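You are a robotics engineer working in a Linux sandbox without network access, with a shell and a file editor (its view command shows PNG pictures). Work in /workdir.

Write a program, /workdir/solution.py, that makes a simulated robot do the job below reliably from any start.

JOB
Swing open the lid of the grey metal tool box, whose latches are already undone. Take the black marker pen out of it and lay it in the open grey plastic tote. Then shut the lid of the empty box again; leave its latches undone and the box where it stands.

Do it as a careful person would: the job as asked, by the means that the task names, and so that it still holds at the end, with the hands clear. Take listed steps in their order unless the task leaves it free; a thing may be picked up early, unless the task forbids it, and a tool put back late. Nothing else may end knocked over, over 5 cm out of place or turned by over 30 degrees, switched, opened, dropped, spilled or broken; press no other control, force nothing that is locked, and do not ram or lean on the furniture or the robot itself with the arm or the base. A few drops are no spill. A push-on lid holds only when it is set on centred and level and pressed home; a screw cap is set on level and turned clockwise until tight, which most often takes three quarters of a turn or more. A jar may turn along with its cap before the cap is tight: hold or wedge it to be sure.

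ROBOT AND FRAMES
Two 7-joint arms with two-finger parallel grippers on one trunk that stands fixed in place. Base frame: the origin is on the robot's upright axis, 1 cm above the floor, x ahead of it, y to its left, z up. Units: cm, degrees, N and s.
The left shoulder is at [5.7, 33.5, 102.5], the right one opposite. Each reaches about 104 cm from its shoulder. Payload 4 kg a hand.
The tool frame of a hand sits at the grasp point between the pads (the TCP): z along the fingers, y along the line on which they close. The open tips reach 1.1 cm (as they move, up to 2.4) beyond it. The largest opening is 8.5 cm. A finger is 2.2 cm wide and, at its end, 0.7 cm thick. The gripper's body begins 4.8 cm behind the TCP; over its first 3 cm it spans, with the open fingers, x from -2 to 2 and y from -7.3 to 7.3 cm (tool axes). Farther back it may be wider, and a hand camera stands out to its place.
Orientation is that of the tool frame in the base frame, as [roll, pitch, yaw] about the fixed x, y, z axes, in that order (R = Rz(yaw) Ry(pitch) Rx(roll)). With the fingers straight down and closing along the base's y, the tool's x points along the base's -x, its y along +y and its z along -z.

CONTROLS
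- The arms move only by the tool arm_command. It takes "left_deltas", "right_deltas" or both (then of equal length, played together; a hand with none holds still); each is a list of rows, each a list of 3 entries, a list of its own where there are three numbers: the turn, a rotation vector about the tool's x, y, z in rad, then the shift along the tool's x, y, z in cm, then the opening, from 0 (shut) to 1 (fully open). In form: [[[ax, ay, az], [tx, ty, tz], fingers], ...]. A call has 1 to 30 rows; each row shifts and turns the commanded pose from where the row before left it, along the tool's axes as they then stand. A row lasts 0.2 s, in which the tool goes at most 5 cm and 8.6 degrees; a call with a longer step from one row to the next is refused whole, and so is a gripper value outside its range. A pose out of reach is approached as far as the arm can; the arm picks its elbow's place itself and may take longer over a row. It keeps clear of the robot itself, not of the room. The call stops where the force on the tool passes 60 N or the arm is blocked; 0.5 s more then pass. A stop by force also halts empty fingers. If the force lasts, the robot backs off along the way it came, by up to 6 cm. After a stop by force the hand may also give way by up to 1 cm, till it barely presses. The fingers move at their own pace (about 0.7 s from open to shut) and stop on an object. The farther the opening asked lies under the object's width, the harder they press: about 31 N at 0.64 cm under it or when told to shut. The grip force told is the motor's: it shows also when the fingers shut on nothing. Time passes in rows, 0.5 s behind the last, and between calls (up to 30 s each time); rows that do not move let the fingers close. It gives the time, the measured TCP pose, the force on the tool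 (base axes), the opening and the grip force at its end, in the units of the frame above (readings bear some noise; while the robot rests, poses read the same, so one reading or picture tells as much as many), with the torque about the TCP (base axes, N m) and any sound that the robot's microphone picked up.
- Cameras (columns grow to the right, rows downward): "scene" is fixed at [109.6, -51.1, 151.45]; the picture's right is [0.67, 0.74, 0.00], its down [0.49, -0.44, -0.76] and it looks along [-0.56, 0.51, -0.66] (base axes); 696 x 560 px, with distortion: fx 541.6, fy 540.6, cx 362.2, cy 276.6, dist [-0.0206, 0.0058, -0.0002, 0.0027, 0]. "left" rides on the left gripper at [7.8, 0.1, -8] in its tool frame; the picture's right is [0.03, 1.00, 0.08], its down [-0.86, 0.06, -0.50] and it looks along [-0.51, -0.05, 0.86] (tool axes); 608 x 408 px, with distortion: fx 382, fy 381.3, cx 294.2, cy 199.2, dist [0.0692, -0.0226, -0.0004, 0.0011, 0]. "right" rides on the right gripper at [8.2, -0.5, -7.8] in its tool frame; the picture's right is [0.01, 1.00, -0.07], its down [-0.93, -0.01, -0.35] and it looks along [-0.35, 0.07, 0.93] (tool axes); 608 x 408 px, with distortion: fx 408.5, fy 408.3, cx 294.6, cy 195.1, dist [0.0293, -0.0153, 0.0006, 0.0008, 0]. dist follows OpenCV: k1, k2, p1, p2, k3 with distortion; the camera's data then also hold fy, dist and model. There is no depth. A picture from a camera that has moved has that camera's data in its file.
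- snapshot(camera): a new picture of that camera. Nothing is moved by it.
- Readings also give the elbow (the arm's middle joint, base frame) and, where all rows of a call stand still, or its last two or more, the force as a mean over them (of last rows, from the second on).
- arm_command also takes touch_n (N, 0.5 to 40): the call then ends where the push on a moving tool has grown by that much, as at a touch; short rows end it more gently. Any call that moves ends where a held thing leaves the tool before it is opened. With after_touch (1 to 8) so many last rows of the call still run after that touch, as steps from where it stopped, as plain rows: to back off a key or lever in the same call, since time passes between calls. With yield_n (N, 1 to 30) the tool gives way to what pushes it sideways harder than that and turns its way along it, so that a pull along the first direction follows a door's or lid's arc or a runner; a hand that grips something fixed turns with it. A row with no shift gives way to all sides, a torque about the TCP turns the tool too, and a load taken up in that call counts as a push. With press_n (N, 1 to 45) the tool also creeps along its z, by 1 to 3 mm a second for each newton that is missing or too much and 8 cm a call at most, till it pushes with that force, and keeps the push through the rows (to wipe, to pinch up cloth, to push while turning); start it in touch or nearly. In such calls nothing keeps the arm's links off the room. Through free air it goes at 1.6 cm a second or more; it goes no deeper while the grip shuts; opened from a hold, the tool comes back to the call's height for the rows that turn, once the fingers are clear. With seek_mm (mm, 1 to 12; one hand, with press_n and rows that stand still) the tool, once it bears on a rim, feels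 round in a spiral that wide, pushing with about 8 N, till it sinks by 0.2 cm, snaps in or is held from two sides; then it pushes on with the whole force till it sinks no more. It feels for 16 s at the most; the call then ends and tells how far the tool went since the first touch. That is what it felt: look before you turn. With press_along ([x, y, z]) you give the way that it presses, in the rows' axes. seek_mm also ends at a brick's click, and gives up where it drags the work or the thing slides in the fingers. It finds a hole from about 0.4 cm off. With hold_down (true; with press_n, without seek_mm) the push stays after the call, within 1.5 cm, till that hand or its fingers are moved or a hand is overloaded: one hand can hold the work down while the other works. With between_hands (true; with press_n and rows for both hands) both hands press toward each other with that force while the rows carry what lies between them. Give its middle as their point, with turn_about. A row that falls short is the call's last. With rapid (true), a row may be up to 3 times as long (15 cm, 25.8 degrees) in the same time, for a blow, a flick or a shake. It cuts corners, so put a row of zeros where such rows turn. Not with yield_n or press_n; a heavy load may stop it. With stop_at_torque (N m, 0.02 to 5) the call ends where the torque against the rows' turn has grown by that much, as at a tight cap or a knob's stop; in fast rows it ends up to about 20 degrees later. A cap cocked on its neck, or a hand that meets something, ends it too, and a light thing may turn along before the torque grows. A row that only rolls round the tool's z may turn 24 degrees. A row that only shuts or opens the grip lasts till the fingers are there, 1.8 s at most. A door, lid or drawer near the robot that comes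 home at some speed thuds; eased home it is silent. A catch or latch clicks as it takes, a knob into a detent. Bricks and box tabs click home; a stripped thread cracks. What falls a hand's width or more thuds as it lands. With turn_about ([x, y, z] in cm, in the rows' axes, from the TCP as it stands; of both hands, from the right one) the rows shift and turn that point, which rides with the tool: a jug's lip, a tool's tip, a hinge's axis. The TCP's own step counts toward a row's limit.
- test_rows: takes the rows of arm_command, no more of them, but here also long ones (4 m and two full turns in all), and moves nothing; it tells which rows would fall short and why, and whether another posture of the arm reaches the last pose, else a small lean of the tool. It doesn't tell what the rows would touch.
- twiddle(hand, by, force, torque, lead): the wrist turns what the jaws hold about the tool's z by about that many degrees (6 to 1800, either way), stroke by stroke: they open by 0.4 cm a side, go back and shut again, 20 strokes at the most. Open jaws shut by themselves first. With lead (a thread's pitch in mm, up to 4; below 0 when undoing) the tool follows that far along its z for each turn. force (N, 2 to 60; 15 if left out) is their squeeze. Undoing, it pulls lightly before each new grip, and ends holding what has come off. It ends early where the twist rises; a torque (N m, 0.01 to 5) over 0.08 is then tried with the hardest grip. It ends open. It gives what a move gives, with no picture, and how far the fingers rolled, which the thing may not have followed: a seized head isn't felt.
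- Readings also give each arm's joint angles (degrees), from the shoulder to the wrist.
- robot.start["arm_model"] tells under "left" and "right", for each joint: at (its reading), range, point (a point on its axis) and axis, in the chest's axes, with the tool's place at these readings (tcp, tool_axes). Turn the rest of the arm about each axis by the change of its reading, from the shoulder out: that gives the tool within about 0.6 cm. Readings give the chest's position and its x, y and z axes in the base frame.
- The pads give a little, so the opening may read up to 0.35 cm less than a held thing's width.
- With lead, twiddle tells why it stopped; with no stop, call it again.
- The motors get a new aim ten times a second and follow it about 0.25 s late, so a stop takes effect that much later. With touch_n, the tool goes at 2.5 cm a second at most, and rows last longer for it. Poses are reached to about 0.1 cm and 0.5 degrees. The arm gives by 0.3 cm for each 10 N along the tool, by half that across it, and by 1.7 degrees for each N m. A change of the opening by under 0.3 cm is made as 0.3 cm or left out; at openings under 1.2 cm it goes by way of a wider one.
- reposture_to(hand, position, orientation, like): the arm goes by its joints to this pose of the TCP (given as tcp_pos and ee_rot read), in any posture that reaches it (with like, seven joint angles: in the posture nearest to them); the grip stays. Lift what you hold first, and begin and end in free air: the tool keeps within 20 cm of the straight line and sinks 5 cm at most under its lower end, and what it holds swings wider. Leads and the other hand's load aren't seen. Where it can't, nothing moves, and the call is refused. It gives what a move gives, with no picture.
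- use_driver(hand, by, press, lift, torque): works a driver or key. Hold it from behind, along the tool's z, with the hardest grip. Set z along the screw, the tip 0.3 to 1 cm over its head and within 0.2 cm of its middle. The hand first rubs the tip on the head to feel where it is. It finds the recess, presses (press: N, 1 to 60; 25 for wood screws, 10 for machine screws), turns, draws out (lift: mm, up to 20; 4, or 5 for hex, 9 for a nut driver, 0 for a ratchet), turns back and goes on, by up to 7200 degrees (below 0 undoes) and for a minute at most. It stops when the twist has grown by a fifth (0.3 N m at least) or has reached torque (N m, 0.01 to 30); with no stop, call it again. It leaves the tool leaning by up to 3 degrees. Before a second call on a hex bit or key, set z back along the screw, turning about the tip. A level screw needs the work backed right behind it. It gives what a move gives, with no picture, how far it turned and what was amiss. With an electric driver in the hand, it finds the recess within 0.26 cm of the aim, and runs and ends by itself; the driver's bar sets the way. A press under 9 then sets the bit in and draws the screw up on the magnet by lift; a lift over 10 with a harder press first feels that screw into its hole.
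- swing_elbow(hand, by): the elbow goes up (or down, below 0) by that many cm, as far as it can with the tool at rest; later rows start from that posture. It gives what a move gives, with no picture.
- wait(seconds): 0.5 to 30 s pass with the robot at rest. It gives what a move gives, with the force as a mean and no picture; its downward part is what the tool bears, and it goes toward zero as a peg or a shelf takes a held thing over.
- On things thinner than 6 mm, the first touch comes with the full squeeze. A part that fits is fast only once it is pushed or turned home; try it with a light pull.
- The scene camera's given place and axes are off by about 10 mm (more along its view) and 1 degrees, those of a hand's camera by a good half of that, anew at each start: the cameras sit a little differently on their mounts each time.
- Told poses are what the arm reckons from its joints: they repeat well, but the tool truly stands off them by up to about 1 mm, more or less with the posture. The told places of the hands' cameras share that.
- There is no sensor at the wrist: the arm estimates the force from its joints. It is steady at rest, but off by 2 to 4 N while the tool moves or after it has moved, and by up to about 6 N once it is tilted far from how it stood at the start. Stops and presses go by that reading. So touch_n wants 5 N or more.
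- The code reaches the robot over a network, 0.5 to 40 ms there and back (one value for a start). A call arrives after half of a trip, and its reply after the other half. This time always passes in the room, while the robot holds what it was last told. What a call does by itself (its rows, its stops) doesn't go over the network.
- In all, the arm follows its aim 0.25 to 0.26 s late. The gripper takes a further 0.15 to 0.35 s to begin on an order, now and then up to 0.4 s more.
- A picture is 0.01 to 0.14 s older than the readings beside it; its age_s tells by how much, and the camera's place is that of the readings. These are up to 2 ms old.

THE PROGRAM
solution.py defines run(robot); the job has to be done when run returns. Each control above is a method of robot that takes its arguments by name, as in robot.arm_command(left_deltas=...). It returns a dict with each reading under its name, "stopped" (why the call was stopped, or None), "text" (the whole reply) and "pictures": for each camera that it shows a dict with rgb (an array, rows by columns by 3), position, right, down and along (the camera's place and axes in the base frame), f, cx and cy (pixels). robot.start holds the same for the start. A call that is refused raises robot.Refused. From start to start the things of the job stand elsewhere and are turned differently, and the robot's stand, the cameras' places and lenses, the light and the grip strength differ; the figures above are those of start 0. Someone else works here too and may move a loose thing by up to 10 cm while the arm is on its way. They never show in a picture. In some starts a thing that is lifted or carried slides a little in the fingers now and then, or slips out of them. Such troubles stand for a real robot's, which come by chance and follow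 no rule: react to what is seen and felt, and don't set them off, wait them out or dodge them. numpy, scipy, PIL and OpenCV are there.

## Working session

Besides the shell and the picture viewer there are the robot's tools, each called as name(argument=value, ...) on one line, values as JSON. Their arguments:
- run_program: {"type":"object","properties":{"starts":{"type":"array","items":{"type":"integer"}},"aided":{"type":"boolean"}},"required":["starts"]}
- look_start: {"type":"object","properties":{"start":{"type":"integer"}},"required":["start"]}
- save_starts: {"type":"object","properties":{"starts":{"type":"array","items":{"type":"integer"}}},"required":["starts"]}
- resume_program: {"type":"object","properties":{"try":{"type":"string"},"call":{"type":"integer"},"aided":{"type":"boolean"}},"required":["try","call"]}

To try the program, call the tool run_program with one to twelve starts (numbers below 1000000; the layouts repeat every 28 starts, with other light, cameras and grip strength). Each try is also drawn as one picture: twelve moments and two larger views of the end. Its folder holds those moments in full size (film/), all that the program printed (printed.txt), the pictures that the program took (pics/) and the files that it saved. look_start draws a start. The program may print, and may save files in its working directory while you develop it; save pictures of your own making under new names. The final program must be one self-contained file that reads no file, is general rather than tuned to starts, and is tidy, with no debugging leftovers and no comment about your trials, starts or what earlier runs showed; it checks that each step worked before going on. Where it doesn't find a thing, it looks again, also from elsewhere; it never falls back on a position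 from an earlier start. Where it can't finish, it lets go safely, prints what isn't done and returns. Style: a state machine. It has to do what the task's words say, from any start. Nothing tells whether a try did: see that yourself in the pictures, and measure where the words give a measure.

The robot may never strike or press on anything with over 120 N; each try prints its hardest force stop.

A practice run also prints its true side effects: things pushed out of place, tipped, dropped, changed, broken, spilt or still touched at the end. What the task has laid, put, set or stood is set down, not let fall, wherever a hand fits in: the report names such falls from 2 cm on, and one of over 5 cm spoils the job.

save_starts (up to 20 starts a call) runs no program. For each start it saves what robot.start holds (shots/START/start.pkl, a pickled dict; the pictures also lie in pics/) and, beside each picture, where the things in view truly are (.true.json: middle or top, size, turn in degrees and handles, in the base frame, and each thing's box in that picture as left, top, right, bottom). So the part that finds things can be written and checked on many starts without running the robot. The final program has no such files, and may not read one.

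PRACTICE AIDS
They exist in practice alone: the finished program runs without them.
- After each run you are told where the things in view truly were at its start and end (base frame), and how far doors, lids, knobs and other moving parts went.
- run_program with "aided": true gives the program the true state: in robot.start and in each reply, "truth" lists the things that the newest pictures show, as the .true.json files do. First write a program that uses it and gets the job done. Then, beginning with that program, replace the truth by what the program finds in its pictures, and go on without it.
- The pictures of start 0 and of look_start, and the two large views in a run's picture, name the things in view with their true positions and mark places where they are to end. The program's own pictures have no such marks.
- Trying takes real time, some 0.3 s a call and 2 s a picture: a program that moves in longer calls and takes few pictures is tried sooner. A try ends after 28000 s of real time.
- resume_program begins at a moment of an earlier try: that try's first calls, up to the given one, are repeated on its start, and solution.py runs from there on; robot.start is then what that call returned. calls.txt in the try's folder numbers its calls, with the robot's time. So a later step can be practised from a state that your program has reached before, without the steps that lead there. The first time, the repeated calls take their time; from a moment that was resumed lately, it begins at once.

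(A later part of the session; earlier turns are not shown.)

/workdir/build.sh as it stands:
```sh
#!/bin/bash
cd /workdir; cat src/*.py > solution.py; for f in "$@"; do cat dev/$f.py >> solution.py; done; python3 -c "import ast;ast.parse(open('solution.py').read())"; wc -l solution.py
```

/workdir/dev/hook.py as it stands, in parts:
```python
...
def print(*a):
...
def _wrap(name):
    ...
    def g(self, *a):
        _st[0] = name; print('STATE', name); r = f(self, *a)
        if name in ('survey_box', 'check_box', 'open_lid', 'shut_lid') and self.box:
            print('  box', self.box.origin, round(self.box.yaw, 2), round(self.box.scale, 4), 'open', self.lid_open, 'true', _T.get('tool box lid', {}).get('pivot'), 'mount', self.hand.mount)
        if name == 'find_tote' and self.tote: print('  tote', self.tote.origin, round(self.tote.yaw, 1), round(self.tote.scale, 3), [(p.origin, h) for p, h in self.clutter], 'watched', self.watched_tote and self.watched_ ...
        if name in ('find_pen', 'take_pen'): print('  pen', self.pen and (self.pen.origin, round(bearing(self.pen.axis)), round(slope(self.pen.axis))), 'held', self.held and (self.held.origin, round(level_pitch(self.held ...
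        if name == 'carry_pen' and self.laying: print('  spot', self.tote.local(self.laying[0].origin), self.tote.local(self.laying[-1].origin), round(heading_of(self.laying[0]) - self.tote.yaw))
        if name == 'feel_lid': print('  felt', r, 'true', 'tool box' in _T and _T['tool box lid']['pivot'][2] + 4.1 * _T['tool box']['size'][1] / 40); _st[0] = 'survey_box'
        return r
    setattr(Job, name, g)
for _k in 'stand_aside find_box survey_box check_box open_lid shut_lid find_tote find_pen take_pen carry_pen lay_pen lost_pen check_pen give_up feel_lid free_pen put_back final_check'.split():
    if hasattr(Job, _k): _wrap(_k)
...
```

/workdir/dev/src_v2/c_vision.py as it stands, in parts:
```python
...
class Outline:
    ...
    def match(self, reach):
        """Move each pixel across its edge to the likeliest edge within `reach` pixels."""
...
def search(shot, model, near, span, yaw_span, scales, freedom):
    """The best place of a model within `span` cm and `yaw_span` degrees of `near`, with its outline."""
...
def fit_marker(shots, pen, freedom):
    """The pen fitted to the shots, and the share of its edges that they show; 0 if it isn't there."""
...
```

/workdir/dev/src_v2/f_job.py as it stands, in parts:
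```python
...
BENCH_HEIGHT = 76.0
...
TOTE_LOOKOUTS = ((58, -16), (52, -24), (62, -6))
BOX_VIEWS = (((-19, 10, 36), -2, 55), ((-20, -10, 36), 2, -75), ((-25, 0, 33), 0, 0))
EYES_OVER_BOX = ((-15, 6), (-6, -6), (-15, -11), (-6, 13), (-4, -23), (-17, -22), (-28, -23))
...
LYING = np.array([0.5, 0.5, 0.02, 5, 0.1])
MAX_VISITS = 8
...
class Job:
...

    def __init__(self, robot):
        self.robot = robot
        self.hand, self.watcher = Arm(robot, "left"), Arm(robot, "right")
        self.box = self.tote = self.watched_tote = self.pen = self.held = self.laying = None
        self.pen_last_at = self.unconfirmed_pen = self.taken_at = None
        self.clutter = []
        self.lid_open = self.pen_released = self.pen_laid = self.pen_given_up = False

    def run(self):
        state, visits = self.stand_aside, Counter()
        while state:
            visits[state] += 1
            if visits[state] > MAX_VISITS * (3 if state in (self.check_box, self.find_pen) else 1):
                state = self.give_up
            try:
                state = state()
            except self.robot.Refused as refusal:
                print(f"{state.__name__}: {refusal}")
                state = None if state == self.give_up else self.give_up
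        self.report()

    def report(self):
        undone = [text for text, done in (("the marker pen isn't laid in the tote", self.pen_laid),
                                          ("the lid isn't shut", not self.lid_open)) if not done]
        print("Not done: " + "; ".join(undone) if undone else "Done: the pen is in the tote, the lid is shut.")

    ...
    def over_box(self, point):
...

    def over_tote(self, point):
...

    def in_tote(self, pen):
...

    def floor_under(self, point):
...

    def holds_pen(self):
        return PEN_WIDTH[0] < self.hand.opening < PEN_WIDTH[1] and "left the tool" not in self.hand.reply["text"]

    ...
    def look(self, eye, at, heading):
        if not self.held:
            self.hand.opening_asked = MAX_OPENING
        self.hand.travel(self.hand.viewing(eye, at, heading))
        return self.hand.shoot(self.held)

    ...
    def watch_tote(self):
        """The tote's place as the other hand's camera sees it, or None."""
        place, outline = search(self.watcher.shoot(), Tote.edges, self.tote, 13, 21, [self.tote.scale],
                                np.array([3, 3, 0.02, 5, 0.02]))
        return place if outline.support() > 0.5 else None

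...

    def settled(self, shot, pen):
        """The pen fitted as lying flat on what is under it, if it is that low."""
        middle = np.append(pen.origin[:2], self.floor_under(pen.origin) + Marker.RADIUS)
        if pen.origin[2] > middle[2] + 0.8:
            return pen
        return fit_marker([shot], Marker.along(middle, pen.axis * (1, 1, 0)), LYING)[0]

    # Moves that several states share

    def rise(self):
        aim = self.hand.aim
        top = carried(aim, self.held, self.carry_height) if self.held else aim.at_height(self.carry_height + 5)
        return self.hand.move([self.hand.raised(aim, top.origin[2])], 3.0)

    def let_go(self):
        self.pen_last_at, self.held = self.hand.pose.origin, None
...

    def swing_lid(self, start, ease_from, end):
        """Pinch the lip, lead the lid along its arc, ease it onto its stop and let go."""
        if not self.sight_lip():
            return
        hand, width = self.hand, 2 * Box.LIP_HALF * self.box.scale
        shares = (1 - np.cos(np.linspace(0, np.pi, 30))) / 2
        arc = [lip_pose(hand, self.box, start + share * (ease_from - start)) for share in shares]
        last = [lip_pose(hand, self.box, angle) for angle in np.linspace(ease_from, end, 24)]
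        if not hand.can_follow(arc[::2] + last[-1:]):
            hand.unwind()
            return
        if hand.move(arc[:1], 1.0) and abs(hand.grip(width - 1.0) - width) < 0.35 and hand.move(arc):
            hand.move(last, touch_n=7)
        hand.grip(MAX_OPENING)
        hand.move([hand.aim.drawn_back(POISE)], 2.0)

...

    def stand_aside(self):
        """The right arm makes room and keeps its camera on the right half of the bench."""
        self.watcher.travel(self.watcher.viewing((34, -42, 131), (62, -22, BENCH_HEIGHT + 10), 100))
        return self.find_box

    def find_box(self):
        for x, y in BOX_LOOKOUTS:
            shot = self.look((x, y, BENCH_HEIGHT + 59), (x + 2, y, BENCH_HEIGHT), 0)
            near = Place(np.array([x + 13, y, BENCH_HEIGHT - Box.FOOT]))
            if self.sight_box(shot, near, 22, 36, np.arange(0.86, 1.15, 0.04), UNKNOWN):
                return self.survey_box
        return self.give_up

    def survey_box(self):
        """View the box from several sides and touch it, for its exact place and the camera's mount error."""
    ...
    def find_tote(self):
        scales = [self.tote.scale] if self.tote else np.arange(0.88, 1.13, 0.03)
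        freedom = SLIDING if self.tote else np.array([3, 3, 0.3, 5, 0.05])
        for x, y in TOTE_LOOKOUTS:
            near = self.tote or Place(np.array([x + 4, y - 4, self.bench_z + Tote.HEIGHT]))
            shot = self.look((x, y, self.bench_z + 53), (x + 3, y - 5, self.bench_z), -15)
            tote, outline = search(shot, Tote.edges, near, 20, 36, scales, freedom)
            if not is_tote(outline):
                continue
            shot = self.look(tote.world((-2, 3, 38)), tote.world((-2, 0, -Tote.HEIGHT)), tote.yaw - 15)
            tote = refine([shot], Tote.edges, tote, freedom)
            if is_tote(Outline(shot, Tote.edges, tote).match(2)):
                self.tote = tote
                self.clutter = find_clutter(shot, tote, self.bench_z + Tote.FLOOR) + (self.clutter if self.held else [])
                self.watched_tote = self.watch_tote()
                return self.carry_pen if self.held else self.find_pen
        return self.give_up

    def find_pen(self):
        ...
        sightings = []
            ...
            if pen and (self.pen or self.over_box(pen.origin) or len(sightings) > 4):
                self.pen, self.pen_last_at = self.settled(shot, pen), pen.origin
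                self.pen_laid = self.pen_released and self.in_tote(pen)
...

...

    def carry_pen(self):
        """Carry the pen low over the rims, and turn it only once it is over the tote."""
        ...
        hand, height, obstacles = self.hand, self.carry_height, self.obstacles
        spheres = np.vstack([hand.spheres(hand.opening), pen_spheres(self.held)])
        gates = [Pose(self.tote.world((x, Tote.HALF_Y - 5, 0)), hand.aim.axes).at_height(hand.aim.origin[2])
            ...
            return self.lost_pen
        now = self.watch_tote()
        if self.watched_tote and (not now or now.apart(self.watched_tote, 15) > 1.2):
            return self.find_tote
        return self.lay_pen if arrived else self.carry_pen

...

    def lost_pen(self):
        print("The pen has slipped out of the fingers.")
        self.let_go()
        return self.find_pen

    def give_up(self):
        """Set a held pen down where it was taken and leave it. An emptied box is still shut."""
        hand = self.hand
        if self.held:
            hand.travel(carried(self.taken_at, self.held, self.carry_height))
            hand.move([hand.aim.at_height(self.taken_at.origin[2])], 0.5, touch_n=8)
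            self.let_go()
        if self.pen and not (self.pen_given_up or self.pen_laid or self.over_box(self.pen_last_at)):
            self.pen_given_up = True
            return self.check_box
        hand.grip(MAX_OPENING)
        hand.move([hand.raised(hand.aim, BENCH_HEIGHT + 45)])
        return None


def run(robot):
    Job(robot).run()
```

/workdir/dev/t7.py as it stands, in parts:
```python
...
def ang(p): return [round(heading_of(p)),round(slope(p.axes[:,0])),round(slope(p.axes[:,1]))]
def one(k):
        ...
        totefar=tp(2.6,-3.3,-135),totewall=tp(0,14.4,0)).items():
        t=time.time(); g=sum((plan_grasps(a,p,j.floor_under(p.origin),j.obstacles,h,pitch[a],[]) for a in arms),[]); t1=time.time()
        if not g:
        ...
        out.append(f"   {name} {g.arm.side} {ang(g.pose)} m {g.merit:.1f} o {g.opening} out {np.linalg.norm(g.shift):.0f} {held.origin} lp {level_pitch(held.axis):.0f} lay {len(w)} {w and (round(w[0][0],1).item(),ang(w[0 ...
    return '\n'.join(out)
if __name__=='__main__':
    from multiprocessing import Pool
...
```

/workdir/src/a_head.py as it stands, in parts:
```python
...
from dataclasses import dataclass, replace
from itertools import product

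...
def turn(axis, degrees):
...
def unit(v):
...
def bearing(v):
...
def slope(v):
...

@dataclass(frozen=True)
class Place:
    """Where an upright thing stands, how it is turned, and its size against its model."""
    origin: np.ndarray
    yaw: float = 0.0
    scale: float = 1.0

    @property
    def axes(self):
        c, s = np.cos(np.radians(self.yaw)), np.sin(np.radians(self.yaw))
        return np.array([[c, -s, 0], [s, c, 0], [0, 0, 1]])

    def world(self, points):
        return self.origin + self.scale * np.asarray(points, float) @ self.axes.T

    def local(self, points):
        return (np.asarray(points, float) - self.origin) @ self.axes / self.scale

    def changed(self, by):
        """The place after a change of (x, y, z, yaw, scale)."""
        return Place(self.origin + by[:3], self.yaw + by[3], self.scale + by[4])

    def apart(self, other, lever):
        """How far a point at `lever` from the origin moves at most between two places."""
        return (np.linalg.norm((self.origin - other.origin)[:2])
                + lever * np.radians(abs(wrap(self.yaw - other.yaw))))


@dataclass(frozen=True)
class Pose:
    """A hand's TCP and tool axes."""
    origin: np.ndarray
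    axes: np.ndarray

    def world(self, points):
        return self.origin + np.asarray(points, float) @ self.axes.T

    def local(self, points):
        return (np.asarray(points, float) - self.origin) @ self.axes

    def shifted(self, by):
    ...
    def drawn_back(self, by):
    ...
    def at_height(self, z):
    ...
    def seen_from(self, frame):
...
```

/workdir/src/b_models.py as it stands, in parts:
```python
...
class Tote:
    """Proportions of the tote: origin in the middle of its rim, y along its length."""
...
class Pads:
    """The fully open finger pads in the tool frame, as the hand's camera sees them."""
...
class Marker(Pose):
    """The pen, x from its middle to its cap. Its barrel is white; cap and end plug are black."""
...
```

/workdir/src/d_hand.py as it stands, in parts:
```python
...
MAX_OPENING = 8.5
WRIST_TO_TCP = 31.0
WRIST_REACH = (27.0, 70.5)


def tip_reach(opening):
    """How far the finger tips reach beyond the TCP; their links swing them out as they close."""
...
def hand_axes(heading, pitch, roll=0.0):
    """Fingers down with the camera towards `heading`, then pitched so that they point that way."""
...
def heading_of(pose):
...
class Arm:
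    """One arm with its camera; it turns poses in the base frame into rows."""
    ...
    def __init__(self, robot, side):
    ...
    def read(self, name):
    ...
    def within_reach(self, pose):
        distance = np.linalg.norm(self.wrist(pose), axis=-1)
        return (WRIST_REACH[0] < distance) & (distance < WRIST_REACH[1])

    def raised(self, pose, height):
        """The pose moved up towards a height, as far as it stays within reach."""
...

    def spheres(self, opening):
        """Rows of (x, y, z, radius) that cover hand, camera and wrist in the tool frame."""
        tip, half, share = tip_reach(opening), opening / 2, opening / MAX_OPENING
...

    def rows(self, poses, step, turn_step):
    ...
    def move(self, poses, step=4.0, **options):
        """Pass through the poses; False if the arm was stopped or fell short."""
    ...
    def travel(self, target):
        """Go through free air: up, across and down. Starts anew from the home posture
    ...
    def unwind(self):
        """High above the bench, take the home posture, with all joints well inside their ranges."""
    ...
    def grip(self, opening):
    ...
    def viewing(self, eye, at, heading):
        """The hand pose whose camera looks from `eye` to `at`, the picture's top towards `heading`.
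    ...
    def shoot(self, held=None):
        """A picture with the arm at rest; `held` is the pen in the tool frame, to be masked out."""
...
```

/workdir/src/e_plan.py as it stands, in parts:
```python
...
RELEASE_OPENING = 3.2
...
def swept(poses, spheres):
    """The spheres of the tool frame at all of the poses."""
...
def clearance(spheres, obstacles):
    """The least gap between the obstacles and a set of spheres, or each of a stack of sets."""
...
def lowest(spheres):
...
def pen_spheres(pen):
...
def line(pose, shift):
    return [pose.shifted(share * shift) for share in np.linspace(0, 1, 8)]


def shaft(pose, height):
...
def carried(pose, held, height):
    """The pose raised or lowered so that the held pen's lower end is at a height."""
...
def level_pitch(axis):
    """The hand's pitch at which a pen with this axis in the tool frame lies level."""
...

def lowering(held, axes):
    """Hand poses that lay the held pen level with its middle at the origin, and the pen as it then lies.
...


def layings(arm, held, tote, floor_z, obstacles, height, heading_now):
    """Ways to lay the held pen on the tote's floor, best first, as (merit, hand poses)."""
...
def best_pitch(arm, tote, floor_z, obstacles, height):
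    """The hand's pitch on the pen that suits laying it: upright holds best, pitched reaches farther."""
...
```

View /workdir/dev/v.png

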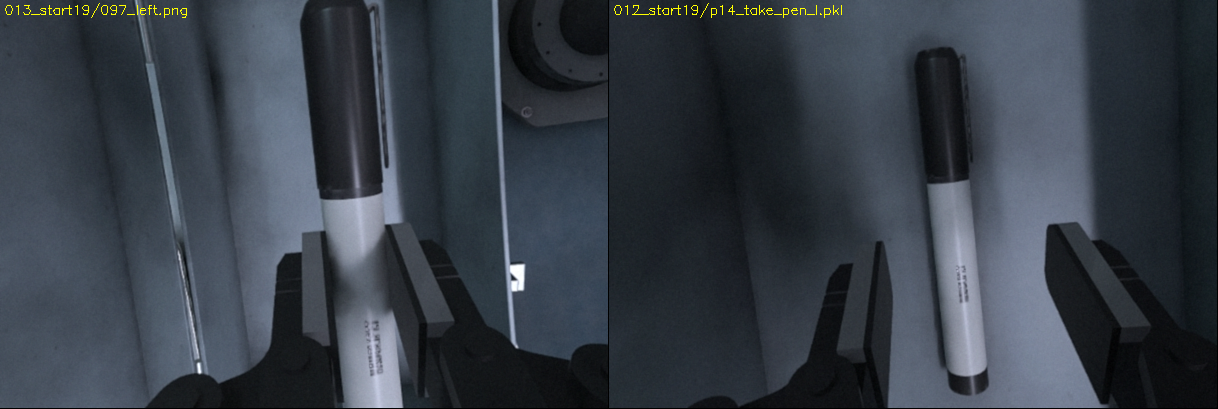

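```bash
cd /workdir && python3 - <<'EOF'
p='src/e_plan.py'
s=open(p).read()
a=s.index('@dataclass(frozen=True)\nclass Reach'); b=s.index('def lowering(')
s=s[:a]+'''@dataclass(frozen=True)
class Contact:
    """How a hand gets at the pen: a pinch, or a stroke of the shut fingertips that draws it along.
    `way_out` is the hand's shift from there to where it can go straight up."""
    merit: float
    pose: Pose
    opening: float
    stroke: np.ndarray = (0, 0, 0)
    way_out: np.ndarray = None


def pinches(pen, floor_z, wanted_pitch):
    """Ways to pinch the pen without touching the floor."""
    rolls = (0, -7, 7, -14, 14, -22, 22, -30, 30, -45, 45, -65, 65, 90)
    for side, roll, pitch in product((1, -1), rolls, {wanted_pitch, *range(-50, 51, 10)}):
        closing = side * pen.axes @ turn(X, roll) @ Y
        if abs(slope(closing)) > 35:
            continue
        down = unit(closing[2] * closing - Z)
        axes = np.column_stack([np.cross(closing, down), closing, down]) @ turn(Y, pitch)
        ease = (-0.05 * abs(level_pitch(pen.axis @ axes) - wanted_pitch) - 0.08 * abs(slope(closing))
                - 0.04 * max(abs(pitch) - 30, 0) + axes[:, 0] @ (0.3, -0.4, 0))
        for along, aside, opening in product((0, -1.5, -3, -4.5, -5.7, 3.3, 4.5, 5.7), (0, -0.6, 0.6), (4.4, 3.2, 2.6)):
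            point = pen.world(along * X) - aside * axes[:, 0]
            corner = Pads.SIDE * abs(axes[2, 0]) + (opening / 2 + 0.7) * abs(axes[2, 1])
            bite = min((point[2] - floor_z - 0.1 - corner) / -axes[2, 2], 1.0)
            if bite + 0.5 * abs(np.sin(np.radians(pitch))) > 0:
                merit = ease + 0.4 * opening + min(bite, 0.4) * 3 - 0.2 * abs(along) - 1.5 * abs(aside)
                yield Contact(merit, Pose(point, axes).drawn_back(tip_reach(2 * Marker.RADIUS) - bite), opening)


def strokes(pen, goal):
    """Ways to draw the pen towards a goal; they rank below any sound pinch."""
    way, level = (goal - pen.origin) * (1, 1, 0), turn(Z, bearing(pen.axis))
    lengths = [length for length in (1.5, 2.5, 5, 9) if length < np.linalg.norm(way)]
    for heading, roll, lean in product(range(0, 360, 15), np.linspace(-33, 33, 13), (0, -14, 14)):
        axes = level @ turn(X, roll) @ turn(Y, lean) @ hand_axes(heading, 0)
        for along, length in product((0, -2.5, -5, 4.5), lengths):
            lead = along * pen.axis @ unit(way) - 0.5 * abs(along)
            merit = -4.5 + 0.7 * np.log(length) + 0.2 * lead - 0.04 * np.hypot(roll, lean)
            pose = Pose(pen.world(along * X), axes).drawn_back(tip_reach(0) + Marker.RADIUS)
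            yield Contact(merit, pose, 0.0, length * unit(way))


def best_contact(arm, contacts, pen, floor_z, obstacles, height):
    """The best of some contacts for which the arm has reach and room, with its way out, or None."""
    best, enough = None, 1.0
    snug = min(clearance(pen_spheres(pen), obstacles), 0) - 0.3
    for contact in sorted(contacts, key=lambda contact: -contact.merit):
        if best and contact.merit + 3 * enough <= best.merit:
            break
        pose, spheres = contact.pose, arm.spheres(contact.opening)
        in_place, held = swept([pose], spheres), pen.seen_from(pose)
        if lowest(in_place) < floor_z - 0.2 or clearance(in_place, obstacles) < 0.1 or not arm.within_reach(pose):
            continue
        for detour, way_out in enumerate((5 * Z, -6 * pose.axes[:, 2], -14 * pose.axes[:, 2])):
            top = carried(pose.shifted(way_out), held, height)
            path = line(pose, way_out) + shaft(pose.shifted(way_out), top.origin[2])
            room = clearance(swept(path + line(pose, contact.stroke), spheres), obstacles)
            merit = contact.merit + 3 * min(room, enough) - 0.3 * detour
            if (room > 0.1 and (not best or merit > best.merit) and arm.within_reach(top)
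                    and (not contact.opening or clearance(swept(path, pen_spheres(held)), obstacles) > snug)):
                best = replace(contact, merit=merit, way_out=way_out)
    return best


'''+s[b:]
s=s.replace("return [pose.shifted(share * shift) for share in np.linspace(0, 1, 8)]","return [pose.shifted(step) for step in np.linspace(0, shift, 8)]")
open(p,'w').write(s)

p='src/d_hand.py'
s=open(p).read()
s=s.replace('''WRIST_TO_TCP = 31.0
WRIST_REACH = (27.0, 70.5)
''','''UPPER_ARM, FOREARM, WRIST_TO_TCP = 42.1, 31.4, 31.0
WRIST_REACH = (27.0, 70.5)
WRIST_BEND = 114.0
''')
s=s.replace('''        distance = np.linalg.norm(self.wrist(pose), axis=-1)
        return (WRIST_REACH[0] < distance) & (distance < WRIST_REACH[1])
''','''        """Whether the arm, with its elbow up, can take a pose or each of a stack of them."""
        wrist = self.wrist(pose)
        distance, along = np.linalg.norm(wrist, axis=-1), unit(wrist)
        sag = np.arccos(np.clip((distance ** 2 + FOREARM ** 2 - UPPER_ARM ** 2) / (2 * distance * FOREARM), -1, 1))
        fingers = pose.axes[:, 2]
        straight = np.cos(sag) * (along @ fingers) - np.sin(sag) * (unit(Z - along[..., 2:] * along) @ fingers)
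        return (WRIST_REACH[0] < distance) & (distance < WRIST_REACH[1]) & (straight > np.cos(np.radians(WRIST_BEND)))
''')
s=s.replace('''    def spheres(self, opening):''','''    @cache
    def spheres(self, opening):''')
open(p,'w').write(s)
p='src/a_head.py'
s=open(p).read()
s=s.replace("from itertools import product","from functools import cache\nfrom itertools import product")
open(p,'w').write(s)

p='src/f_job.py'
s=open(p).read()
a=s.index('    def __init__(self, robot):'); b=s.index('    def report(')
s=s[:a]+'''    def __init__(self, robot):
        self.robot = robot
        self.left, self.right = Arm(robot, "left"), Arm(robot, "right")
        self.hand = self.right
        self.rests = {self.left: self.left.home, self.right: self.right.viewing(*TOTE_WATCH)}
        self.box = self.tote = self.watched_tote = self.pen = self.pen_last_at = None
        self.contact = self.held = self.laying = None
        self.clutter, self.failed_poses = [], []
        self.lid_open = self.pen_seen_again = self.pen_released = self.pen_laid = self.pen_given_up = False

    def run(self):
        state, visits = self.stand_aside, Counter()
        while state:
            visits[state] += 1
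            if visits[state] > MAX_VISITS * (3 if state in (self.check_box, self.find_pen, self.reach_pen) else 1):
                state = self.give_up
            try:
                state = state()
            except self.robot.Refused as refusal:
                print(f"{state.__name__}: {refusal}")
                state = None if state == self.give_up else self.give_up
        self.report()

'''+s[b:]
s=s.replace("BOX_VIEWS =","TOTE_WATCH = ((34, -42, BENCH_HEIGHT + 55), (62, -22, BENCH_HEIGHT + 10), 100)\nBOX_VIEWS =")
s=s.replace('''    def holds_pen(self):''','''    def roomy_spot_near(self, point):
        """The middle of the box or the tote, or the near end of the gap between them."""
        if self.over_box(point):
            return self.box.world((Box.FRONT / 2, np.clip(self.box.local(point)[1], -10, 10), 0))
        if self.over_tote(point):
            return self.tote.origin
        near_corners = self.box.world((Box.FRONT, -Box.HALF, 0)), self.tote.world((-Tote.HALF_X, Tote.HALF_Y, 0))
        return np.mean(near_corners, axis=0) + 4 * self.box.axes[:, 0]

    def holds_pen(self):''')
s=s.replace('''        if not self.held:
            self.hand.opening_asked = MAX_OPENING
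        self.hand.travel(self.hand.viewing''','''        if not self.held:
            self.use(self.left, MAX_OPENING)
        self.hand.travel(self.hand.viewing''')
s=s.replace('''        """The tote's place as the other hand's camera sees it, or None."""
        place, outline = search(self.watcher.shoot(),''','''        """The tote's place as the resting right hand's camera sees it, or None."""
        place, outline = search(self.right.shoot(),''')
a=s.index('    # Moves that several states share'); b=s.index('    def swing_lid(')
s=s[:a]+'''    def follow_pen(self):
        """Look at the pen from the way in and adjust the contact to it; False if it has gone from there."""
        pen, shown = fit_marker([self.hand.shoot()], self.pen, LYING)
        if not shown or pen.apart(self.pen) > 1.2:
            return self.pen_seen_again
        if self.hand.mount is not None:
            on_pen = self.contact.pose.seen_from(self.pen)
            self.contact = replace(self.contact, pose=Pose(pen.world(on_pen.origin), pen.axes @ on_pen.axes))
            self.pen = pen
        return True

    # Moves that several states share

    def use(self, arm, opening):
        """Make an arm the working one, with this opening from its next move on; the other one goes to rest."""
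        if arm is not self.hand:
            self.hand.opening_asked = MAX_OPENING
            self.hand.travel(self.rests[self.hand])
        self.hand, arm.opening_asked = arm, opening

    def rise(self, way_out=0):
        start = self.hand.aim.shifted(way_out)
        top = carried(start, self.held, self.carry_height) if self.held else start.at_height(self.carry_height + 5)
        return self.hand.move([start, self.hand.raised(start, top.origin[2])], 3.0)

    def let_go(self, opening=RELEASE_OPENING, way_out=0):
        self.pen_last_at, self.held = self.hand.pose.origin, None
        self.hand.grip(opening)
        self.rise(way_out)

'''+s[b:]
a=s.index('    def stand_aside('); b=s.index('    def find_box(')
s=s[:a]+'''    def stand_aside(self):
        """The right arm makes room and keeps its camera on the right half of the bench."""
        self.use(self.left, MAX_OPENING)
        self.hand.unwind()
        return self.find_box

'''+s[b:]
a=s.index('                self.pen, self.pen_last_at = self.settled'); b=s.index('    def carry_pen(')
s=s[:a]+'''                pen = self.settled(shot, pen)
                self.pen_seen_again = bool(self.contact) and pen.apart(self.pen) < 0.8
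                self.failed_poses = self.failed_poses if self.pen_seen_again else []
                self.pen, self.pen_last_at = pen, pen.origin
                self.pen_laid = self.pen_released and self.in_tote(pen)
                return self.check_box if self.pen_laid else self.reach_pen
        return self.give_up

    def reach_pen(self):
        """Bring the hand that suits best to the pen, and make sure on the way that it still lies there."""
        pen, obstacles, height, plans = self.pen, self.obstacles, self.carry_height, []
        floor_z = self.floor_under(pen.origin)
        for arm, liking in ((self.left, 1), (self.right, 0)):
            pitch = best_pitch(arm, self.tote, self.bench_z + Tote.FLOOR, obstacles, height)
            contacts = [contact for contact in (*pinches(pen, floor_z, pitch), *strokes(pen, self.roomy_spot_near(pen.origin)))
                        if not any(map(contact.pose.turned_like, self.failed_poses))]
            if contact := best_contact(arm, contacts, pen, floor_z, obstacles, height):
                plans.append((contact.merit + liking, arm, contact))
        if not plans:
            print("There is no room for the fingers where the pen lies.")
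            return self.give_up
        _, hand, self.contact = max(plans, key=lambda plan: plan[0])
        self.use(hand, self.contact.opening)
        way_out = self.contact.way_out
        if not hand.travel(hand.raised(self.contact.pose.shifted(way_out), height + 8)):
            self.failed_poses.append(self.contact.pose)
            return self.find_pen
        for gap in (way_out, 1.5 * unit(way_out)):
            if not self.follow_pen():
                break
            bend = self.contact.pose.shifted(way_out)
            if not hand.move([bend.at_height(hand.aim.origin[2]), bend, self.contact.pose.shifted(gap)], 2.5):
                self.failed_poses.append(self.contact.pose)
                break
        else:
            if self.follow_pen():
                return self.take_pen if self.contact.opening else self.draw_pen
            hand.move([bend], 2.5)
        self.rise()
        return self.find_pen

    def draw_pen(self):
        """Press lightly on the pen and draw it to where the fingers have more room."""
        hand, contact = self.hand, self.contact
        self.failed_poses.append(contact.pose)
        hand.move([contact.pose.shifted(0.6 * Z), contact.pose.shifted(-0.8 * Z)], 0.12, touch_n=6)
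        pressing = hand.aim.shifted(-0.25 * Z)
        hand.move([pressing, pressing.shifted(contact.stroke)], 0.3)
        hand.move([hand.aim.shifted(1.2 * Z), contact.pose.shifted(1.2 * unit(contact.way_out))], 2.0)
        self.rise(contact.way_out)
        return self.find_pen

    def take_pen(self):
        hand, contact = self.hand, self.contact
        self.failed_poses.append(contact.pose)
        hand.move([contact.pose], 0.2, touch_n=8)
        hand.grip(0)
        if not self.holds_pen():
            self.let_go(contact.opening, contact.way_out)
            return self.find_pen
        self.held, self.pen_released = self.pen.seen_from(hand.pose), False
        self.rise(contact.way_out)
        return self.carry_pen

'''+s[b:]
s=s.replace('''        else:
            return self.give_up
        arrived = hand.move(path)''','''        else:
            return self.put_pen_back
        arrived = hand.move(path)''')
s=s.replace('''        now = self.watch_tote()
        if self.watched_tote and (not now or now.apart(self.watched_tote, 15) > 1.2):
            return self.find_tote
''','''        if hand is self.left and self.watched_tote:
            now = self.watch_tote()
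            if not now or now.apart(self.watched_tote, 15) > 1.2:
                return self.find_tote
''')
s=s.replace("                self.watched_tote = self.watch_tote()","                self.watched_tote = self.watch_tote() if self.hand is self.left else None")
s=s.replace("np.vstack([hand.spheres(hand.opening), pen_spheres(self.held)])","np.vstack([hand.spheres(2 * Marker.RADIUS), pen_spheres(self.held)])")
a=s.index('    def lost_pen('); b=s.index('\n\ndef run(robot)')
s=s[:a]+'''    def lost_pen(self):
        print("The pen has slipped out of the fingers.")
        self.contact = None
        self.let_go()
        return self.find_pen

    def put_pen_back(self):
        """Set the pen down where it was taken."""
        hand, contact = self.hand, self.contact
        bend = contact.pose.shifted(contact.way_out)
        if hand.travel(bend):
            hand.move([contact.pose], 0.3, touch_n=8)
        else:
            hand.move([hand.aim.at_height(contact.pose.origin[2])], 0.5, touch_n=8)
        self.let_go(contact.opening, contact.way_out)
        hand.unwind()
        return self.find_pen

    def give_up(self):
        """Set a held pen down and leave it. An emptied box is still shut."""
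        if self.held:
            self.put_pen_back()
        if self.pen and not (self.pen_given_up or self.pen_laid or self.over_box(self.pen_last_at)):
            self.pen_given_up = True
            return self.check_box
        self.hand.grip(MAX_OPENING)
        self.hand.move([self.hand.raised(self.hand.aim, self.hand.home.origin[2])])
        return None
'''+s[b:]
open(p,'w').write(s)

p='dev/hook.py'
s=open(p).read()
s=s.replace("feel_lid free_pen put_back final_check","feel_lid reach_pen draw_pen put_pen_back")
s=s.replace("        if name == 'carry_pen'","        if name == 'reach_pen' and self.contact: c = self.contact; print('  contact', self.hand.side, round(c.merit, 1), [round(heading_of(c.pose)), round(slope(c.pose.axes[:, 0])), round(slope(c.pose.axes[:, 1]))], c.opening, 'along', round(self.pen.local(c.pose.world(2 * Z))[0], 1), c.stroke, c.way_out, 'again', self.pen_seen_again)\n        if name == 'carry_pen'")
open(p,'w').write(s)

p='dev/t7.py'
s=open(p).read()
a=s.index("        t=time.time(); g=sum("); b=s.index("    return '\\n'.join(out)")
s=s[:a]+'''        t=time.time(); f=j.floor_under(p.origin); G=[(best_contact(a,[*pinches(p,f,pitch[a]),*strokes(p,j.roomy_spot_near(p.origin))],p,f,j.obstacles,h),a) for a in arms]; G=[g for g in G if g[0]]; t1=time.time()
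        if not G: out.append(f"   {name} NONE {t1-t:.1f}s"); continue
        g,a=max(G,key=lambda r:r[0].merit-(r[1].side=='right'))
        if not g.opening: out.append(f"   {name} {a.side} STROKE {ang(g.pose)} m {g.merit:.1f} {g.stroke} out {np.linalg.norm(g.way_out):.0f} {t1-t:.1f}s"); continue
        held=p.seen_from(g.pose); w=layings(a,held,j.tote,fz,j.obstacles,h,heading_of(g.pose))
        out.append(f"   {name} {a.side} {ang(g.pose)} m {g.merit:.1f} o {g.opening} out {np.linalg.norm(g.way_out):.0f} {held.origin} lp {level_pitch(held.axis):.0f} lay {len(w)} {w and (round(w[0][0],1).item(),ang(w[0][1][0]))} {t1-t:.1f}s {time.time()-t1:.1f}s")
'''+s[b:]
s=s.replace("Pool(4)","Pool(2)")
open(p,'w').write(s)
EOF
OMP_NUM_THREADS=1 python3 dev/t7.py 12 7 16 4
```

```text
12 pitch [28, 0] 3.6s gap 14.6
   norm left [-94, 28, 0] m 6.0 o 4.4 out 5 [ 0.   -0.    2.16] lp 28 lay 13 (2.3, [-64, 28, 0]) 0.5s 0.3s
   lean left [86, -30, 0] m 5.2 o 4.4 out 5 [-0.   -0.    1.48] lp 36 lay 14 (1.6, [-64, 36, 0]) 2.2s 0.4s
   front left STROKE [176, 22, 0] m -3.5 [ 4.99 -0.36  0.  ] out 5 8.1s
   back left STROKE [-76, 8, -32] m -3.3 [-2.49  0.18  0.  ] out 5 9.0s
   gaplean left [-94, 0, 0] m 4.4 o 4.4 out 5 [0.   0.   1.48] lp 66 lay 13 (-0.7, [-79, 40, 0]) 1.0s 0.9s
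   gapfront left [-4, 30, 7] m -0.3 o 3.2 out 6 [ 4.94 -0.    5.36] lp 30 lay 31 (1.5, [-79, 30, 0]) 2.4s 1.3s
   gapback left STROKE [-61, 30, 3] m -3.4 [-4.37  2.44  0.  ] out 6 8.5s
   rim left [-94, 28, 0] m 6.3 o 4.4 out 5 [-0.    0.    1.48] lp 28 lay 13 (2.3, [-64, 28, 0]) 0.8s 0.3s
   totelean right [-94, -40, 0] m 4.5 o 4.4 out 5 [-0.    0.    1.48] lp 26 lay 13 (3.2, [-124, 26, 0]) 2.1s 0.2s
   totefar right [-139, 0, 0] m 6.0 o 4.4 out 5 [0.   0.   1.68] lp 0 lay 14 (3.1, [-139, 0, 0]) 2.3s 0.2s
   totewall right STROKE [31, 16, -28] m -1.5 [-0.63 -8.98  0.  ] out 5 6.5s
7 pitch [22, 0] 1.9s gap 4.8
   norm left [-93, 22, 0] m 6.3 o 4.4 out 5 [ 0.   -0.    2.06] lp 22 lay 15 (2.7, [-51, 22, 5]) 0.3s 0.1s
   lean left [87, -40, 0] m 5.1 o 4.4 out 5 [-0.   -0.    1.48] lp 26 lay 13 (2.5, [-51, 26, 0]) 1.1s 0.1s
   front left STROKE [-3, -16, 0] m -4.2 [ 2.5  -0.12  0.  ] out 5 8.0s
   back left STROKE [70, 8, 32] m -3.4 [-2.5   0.12  0.  ] out 5 9.9s
   gaplean left [177, -36, -24] m -1.6 o 4.4 out 14 [3.66 0.   5.84] lp 50 lay 16 (-0.1, [-66, 40, 0]) 8.9s 0.8s
   gapfront left [-3, 37, 22] m -4.1 o 2.6 out 6 [ 3.77 -0.    6.45] lp 40 lay 24 (2.2, [-66, 40, 0]) 3.5s 0.8s
   gapback NONE 7.3s
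   rim left [-93, 22, 0] m 5.3 o 4.4 out 5 [0.6  0.   1.48] lp 22 lay 18 (2.7, [-36, 22, 5]) 0.8s 0.1s
   totelean right [-96, -50, 0] m 4.6 o 4.4 out 5 [0.   0.   1.48] lp 16 lay 13 (3.4, [-96, 16, 0]) 2.7s 0.2s
   totefar right [-141, -10, 0] m 5.5 o 4.4 out 5 [-0.   -0.    1.86] lp -10 lay 16 (3.1, [-111, -10, 0]) 2.6s 0.3s
   totewall right STROKE [11, 20, -28] m -1.4 [-0.94 -8.95  0.  ] out 5 6.4s
16 pitch [16, 0] 1.8s gap 8.7
   norm left [-90, 16, 0] m 6.3 o 4.4 out 5 [-0.   -0.    1.96] lp 16 lay 18 (2.9, [-72, 16, -5]) 0.3s 0.1s
   lean left [90, -50, 0] m 4.9 o 4.4 out 5 [0.   0.   1.48] lp 16 lay 23 (2.2, [-42, 16, 0]) 1.2s 0.1s
   front left STROKE [180, 22, 0] m -3.5 [ 5.   -0.02  0.  ] out 5 7.9s
   back left STROKE [72, 8, 32] m -3.3 [-2.5   0.01  0.  ] out 5 9.4s
   gaplean left [-90, 0, 0] m 3.3 o 4.4 out 5 [0.   0.   1.48] lp 66 lay 18 (-0.4, [-87, 40, 0]) 1.4s 0.8s
   gapfront left [180, -20, 0] m 2.4 o 4.4 out 6 [-5.36 -0.    3.98] lp -20 lay 24 (1.0, [123, -20, 0]) 1.0s 0.8s
   gapback NONE 7.3s
   rim left [-90, 16, 0] m 6.3 o 4.4 out 5 [-0.    0.    1.48] lp 16 lay 19 (2.8, [-72, 16, -5]) 0.8s 0.1s
   totelean right [-87, -50, 0] m 4.6 o 4.4 out 5 [0.   0.   1.48] lp 16 lay 13 (3.4, [-87, 16, 0]) 1.4s 0.2s
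   totefar right [-132, 0, 0] m 5.4 o 4.4 out 5 [-3.3  -0.    1.68] lp 0 lay 62 (2.4, [-102, 0, 0]) 2.0s 1.2s
   totewall right STROKE [20, 20, -28] m -1.6 [ 0.47 -8.99  0.  ] out 5 7.3s
4 pitch [22, 0] 2.1s gap 6.6
   norm left [-78, 22, 0] m 6.4 o 4.4 out 5 [ 0.   -0.    2.06] lp 22 lay 13 (3.1, [-83, 22, -5]) 0.6s 0.1s
   lean left [102, -40, 0] m 5.0 o 4.4 out 5 [-0.   -0.    1.48] lp 26 lay 25 (2.1, [-83, 26, -5]) 1.4s 0.3s
   front left STROKE [-168, 22, 0] m -3.5 [4.88 1.07 0.  ] out 5 7.6s
   back left STROKE [-60, 8, -32] m -3.3 [-2.44 -0.53  0.  ] out 5 8.7s
   gaplean left [-84, 0, -3] m 3.9 o 4.4 out 5 [-0.    0.    1.48] lp 66 lay 18 (-0.5, [-83, 40, 0]) 1.4s 0.9s
   gapfront left STROKE [-114, 14, -32] m -3.3 [-1.5  2.   0. ] out 6 4.7s
   gapback NONE 7.3s
   rim left [-78, 22, 0] m 6.4 o 4.4 out 5 [ 0.   -0.    1.48] lp 22 lay 13 (3.1, [-83, 22, -5]) 0.8s 0.1s
   totelean right [-83, -50, 0] m 4.6 o 4.4 out 5 [0.   0.   1.48] lp 16 lay 13 (3.4, [-83, 16, 0]) 1.4s 0.2s
   totefar right [-128, 0, 0] m 5.4 o 4.4 out 5 [-3.3  -0.    1.68] lp 0 lay 62 (2.2, [-83, 0, 0]) 1.9s 1.3s
   totewall right STROKE [152, 16, 28] m -1.8 [ 1.1  -8.93  0.  ] out 5 7.7s
```

```bash
cd /workdir && cat > dev/drop.py <<'EOF'


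# ---- dev: deliberate releases on the way, to practise the recovery
MAX_VISITS = 25
_carry = Job.carry_pen; _drops = [0]; DROPS = 5
def carry_pen(self):
    hand = self.hand
    if _drops[0] >= DROPS or not self.holds_pen(): return _carry(self)
    if not (self.over_box(hand.aim.origin) and np.linalg.norm(self.box.local(hand.aim.origin)[:2] - (-10, 0)) < 7 and abs(self.held.origin[0]) < 2):
        return _carry(self)
    _drops[0] += 1
    rng = np.random.default_rng(int(abs(self.box.origin[0] * 1000)) + _drops[0])
    gate = Pose(self.tote.world((np.clip(self.tote.local(hand.aim.origin)[0], -6, 6), Tote.HALF_Y - 5, 0)), hand.aim.axes).at_height(hand.aim.origin[2])
    d = gate.origin - hand.aim.origin; L = np.linalg.norm(d)
    at = rng.uniform(20 * self.box.scale - 7, L + 1) - 7
    print('   DROP at', round(at + 7 - 20 * self.box.scale, 1), 'gap', round(L - 5 - 20 * self.box.scale, 1))
    mid = hand.aim.shifted(at * unit(d)); rows = hand.rows([mid], 4, 8); hand.aim = mid; hand.opening_asked = 5.0
    rows += hand.rows([mid.shifted(9 * unit(d))], 4, 8)
    hand.reply = self.robot.arm_command(left_deltas=rows); hand.aim = hand.pose
    return self.lost_pen
Job.carry_pen = carry_pen
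_check = Job.check_box
def check_box(self):
    """after a recovery, bring the pen back to the box for the next release"""
    if not self.pen_laid or _drops[0] >= DROPS: return _check(self)
    print('   RECOVERED')
    pen, h = self.pen, self.carry_height; fz = self.floor_under(pen.origin)
    for arm in (self.left, self.right):
        c = best_contact(arm, [c for c in pinches(pen, fz, 22) if c.merit > 1.5], pen, fz, self.obstacles, h)
        if c: break
    else: return _check(self)
    self.use(arm, c.opening); hand = arm
    hand.travel(hand.raised(c.pose, h + 8)); hand.move([c.pose.shifted(1.5 * Z)]); hand.move([c.pose], 0.3, touch_n=8); hand.grip(0)
    self.held = pen.seen_from(hand.pose); self.contact = c; self.rise()
    self.pen_laid = self.pen_released = False
    if not self.holds_pen(): return self.lost_pen
    spot = self.box.world((-10, 0 if arm is self.left else -6, Box.FLOOR)) + 0.9 * Z
    p = lowering(self.held, hand_axes(self.box.yaw + (-90 if arm is self.left else 90), level_pitch(self.held.axis)))[0][-1].shifted(spot)
    ok = hand.travel(carried(p, self.held, h))
    if not self.holds_pen(): return self.lost_pen
    if not ok: _drops[0] = DROPS; return self.carry_pen
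    hand.move([p.shifted(0.4 * Z)]); self.contact = None; self.let_go()
    return self.find_pen
Job.check_box = check_box
EOF
cat > dev/ev.py <<'EOF'
import sys,re
for f in sys.argv[1:]:
    print('==',f); show=False
    for l in open(f+'/log.txt'):
        l=l.rstrip()
        if 'DROP' in l or 'left the tool' in l: show=True; print(l[:60] if 'DROP' in l else '   SLIP'); continue
        if 'RECOVERED' in l: show=False; print('   ok'); continue
        if re.match(r'\s+TRUTH (grey|tool|adj)',l):
            v=[float(x) for x in re.findall(r'-?\d+\.\d+',l)]
            if max(abs(v[i]-v[i+4]) for i in range(3))>0.45 or abs((v[3]-v[7]+180)%360-180)>6: print(l[:130])
        if l.startswith(('Done','Not done','There')) or 'test:' in l or 'out of reach' in l or 'passed' in l or 'blocked' in l or 'put_pen_back' in l: print(l[:170])
        if not show: continue
        if l.startswith('  pen') and 'held None' in l: print(re.sub(r'array|[()]| held None','',l))
        if l.startswith('  contact'): print('  ',l)
EOF
./build.sh hook drop
```

```text
1490 solution.py
```

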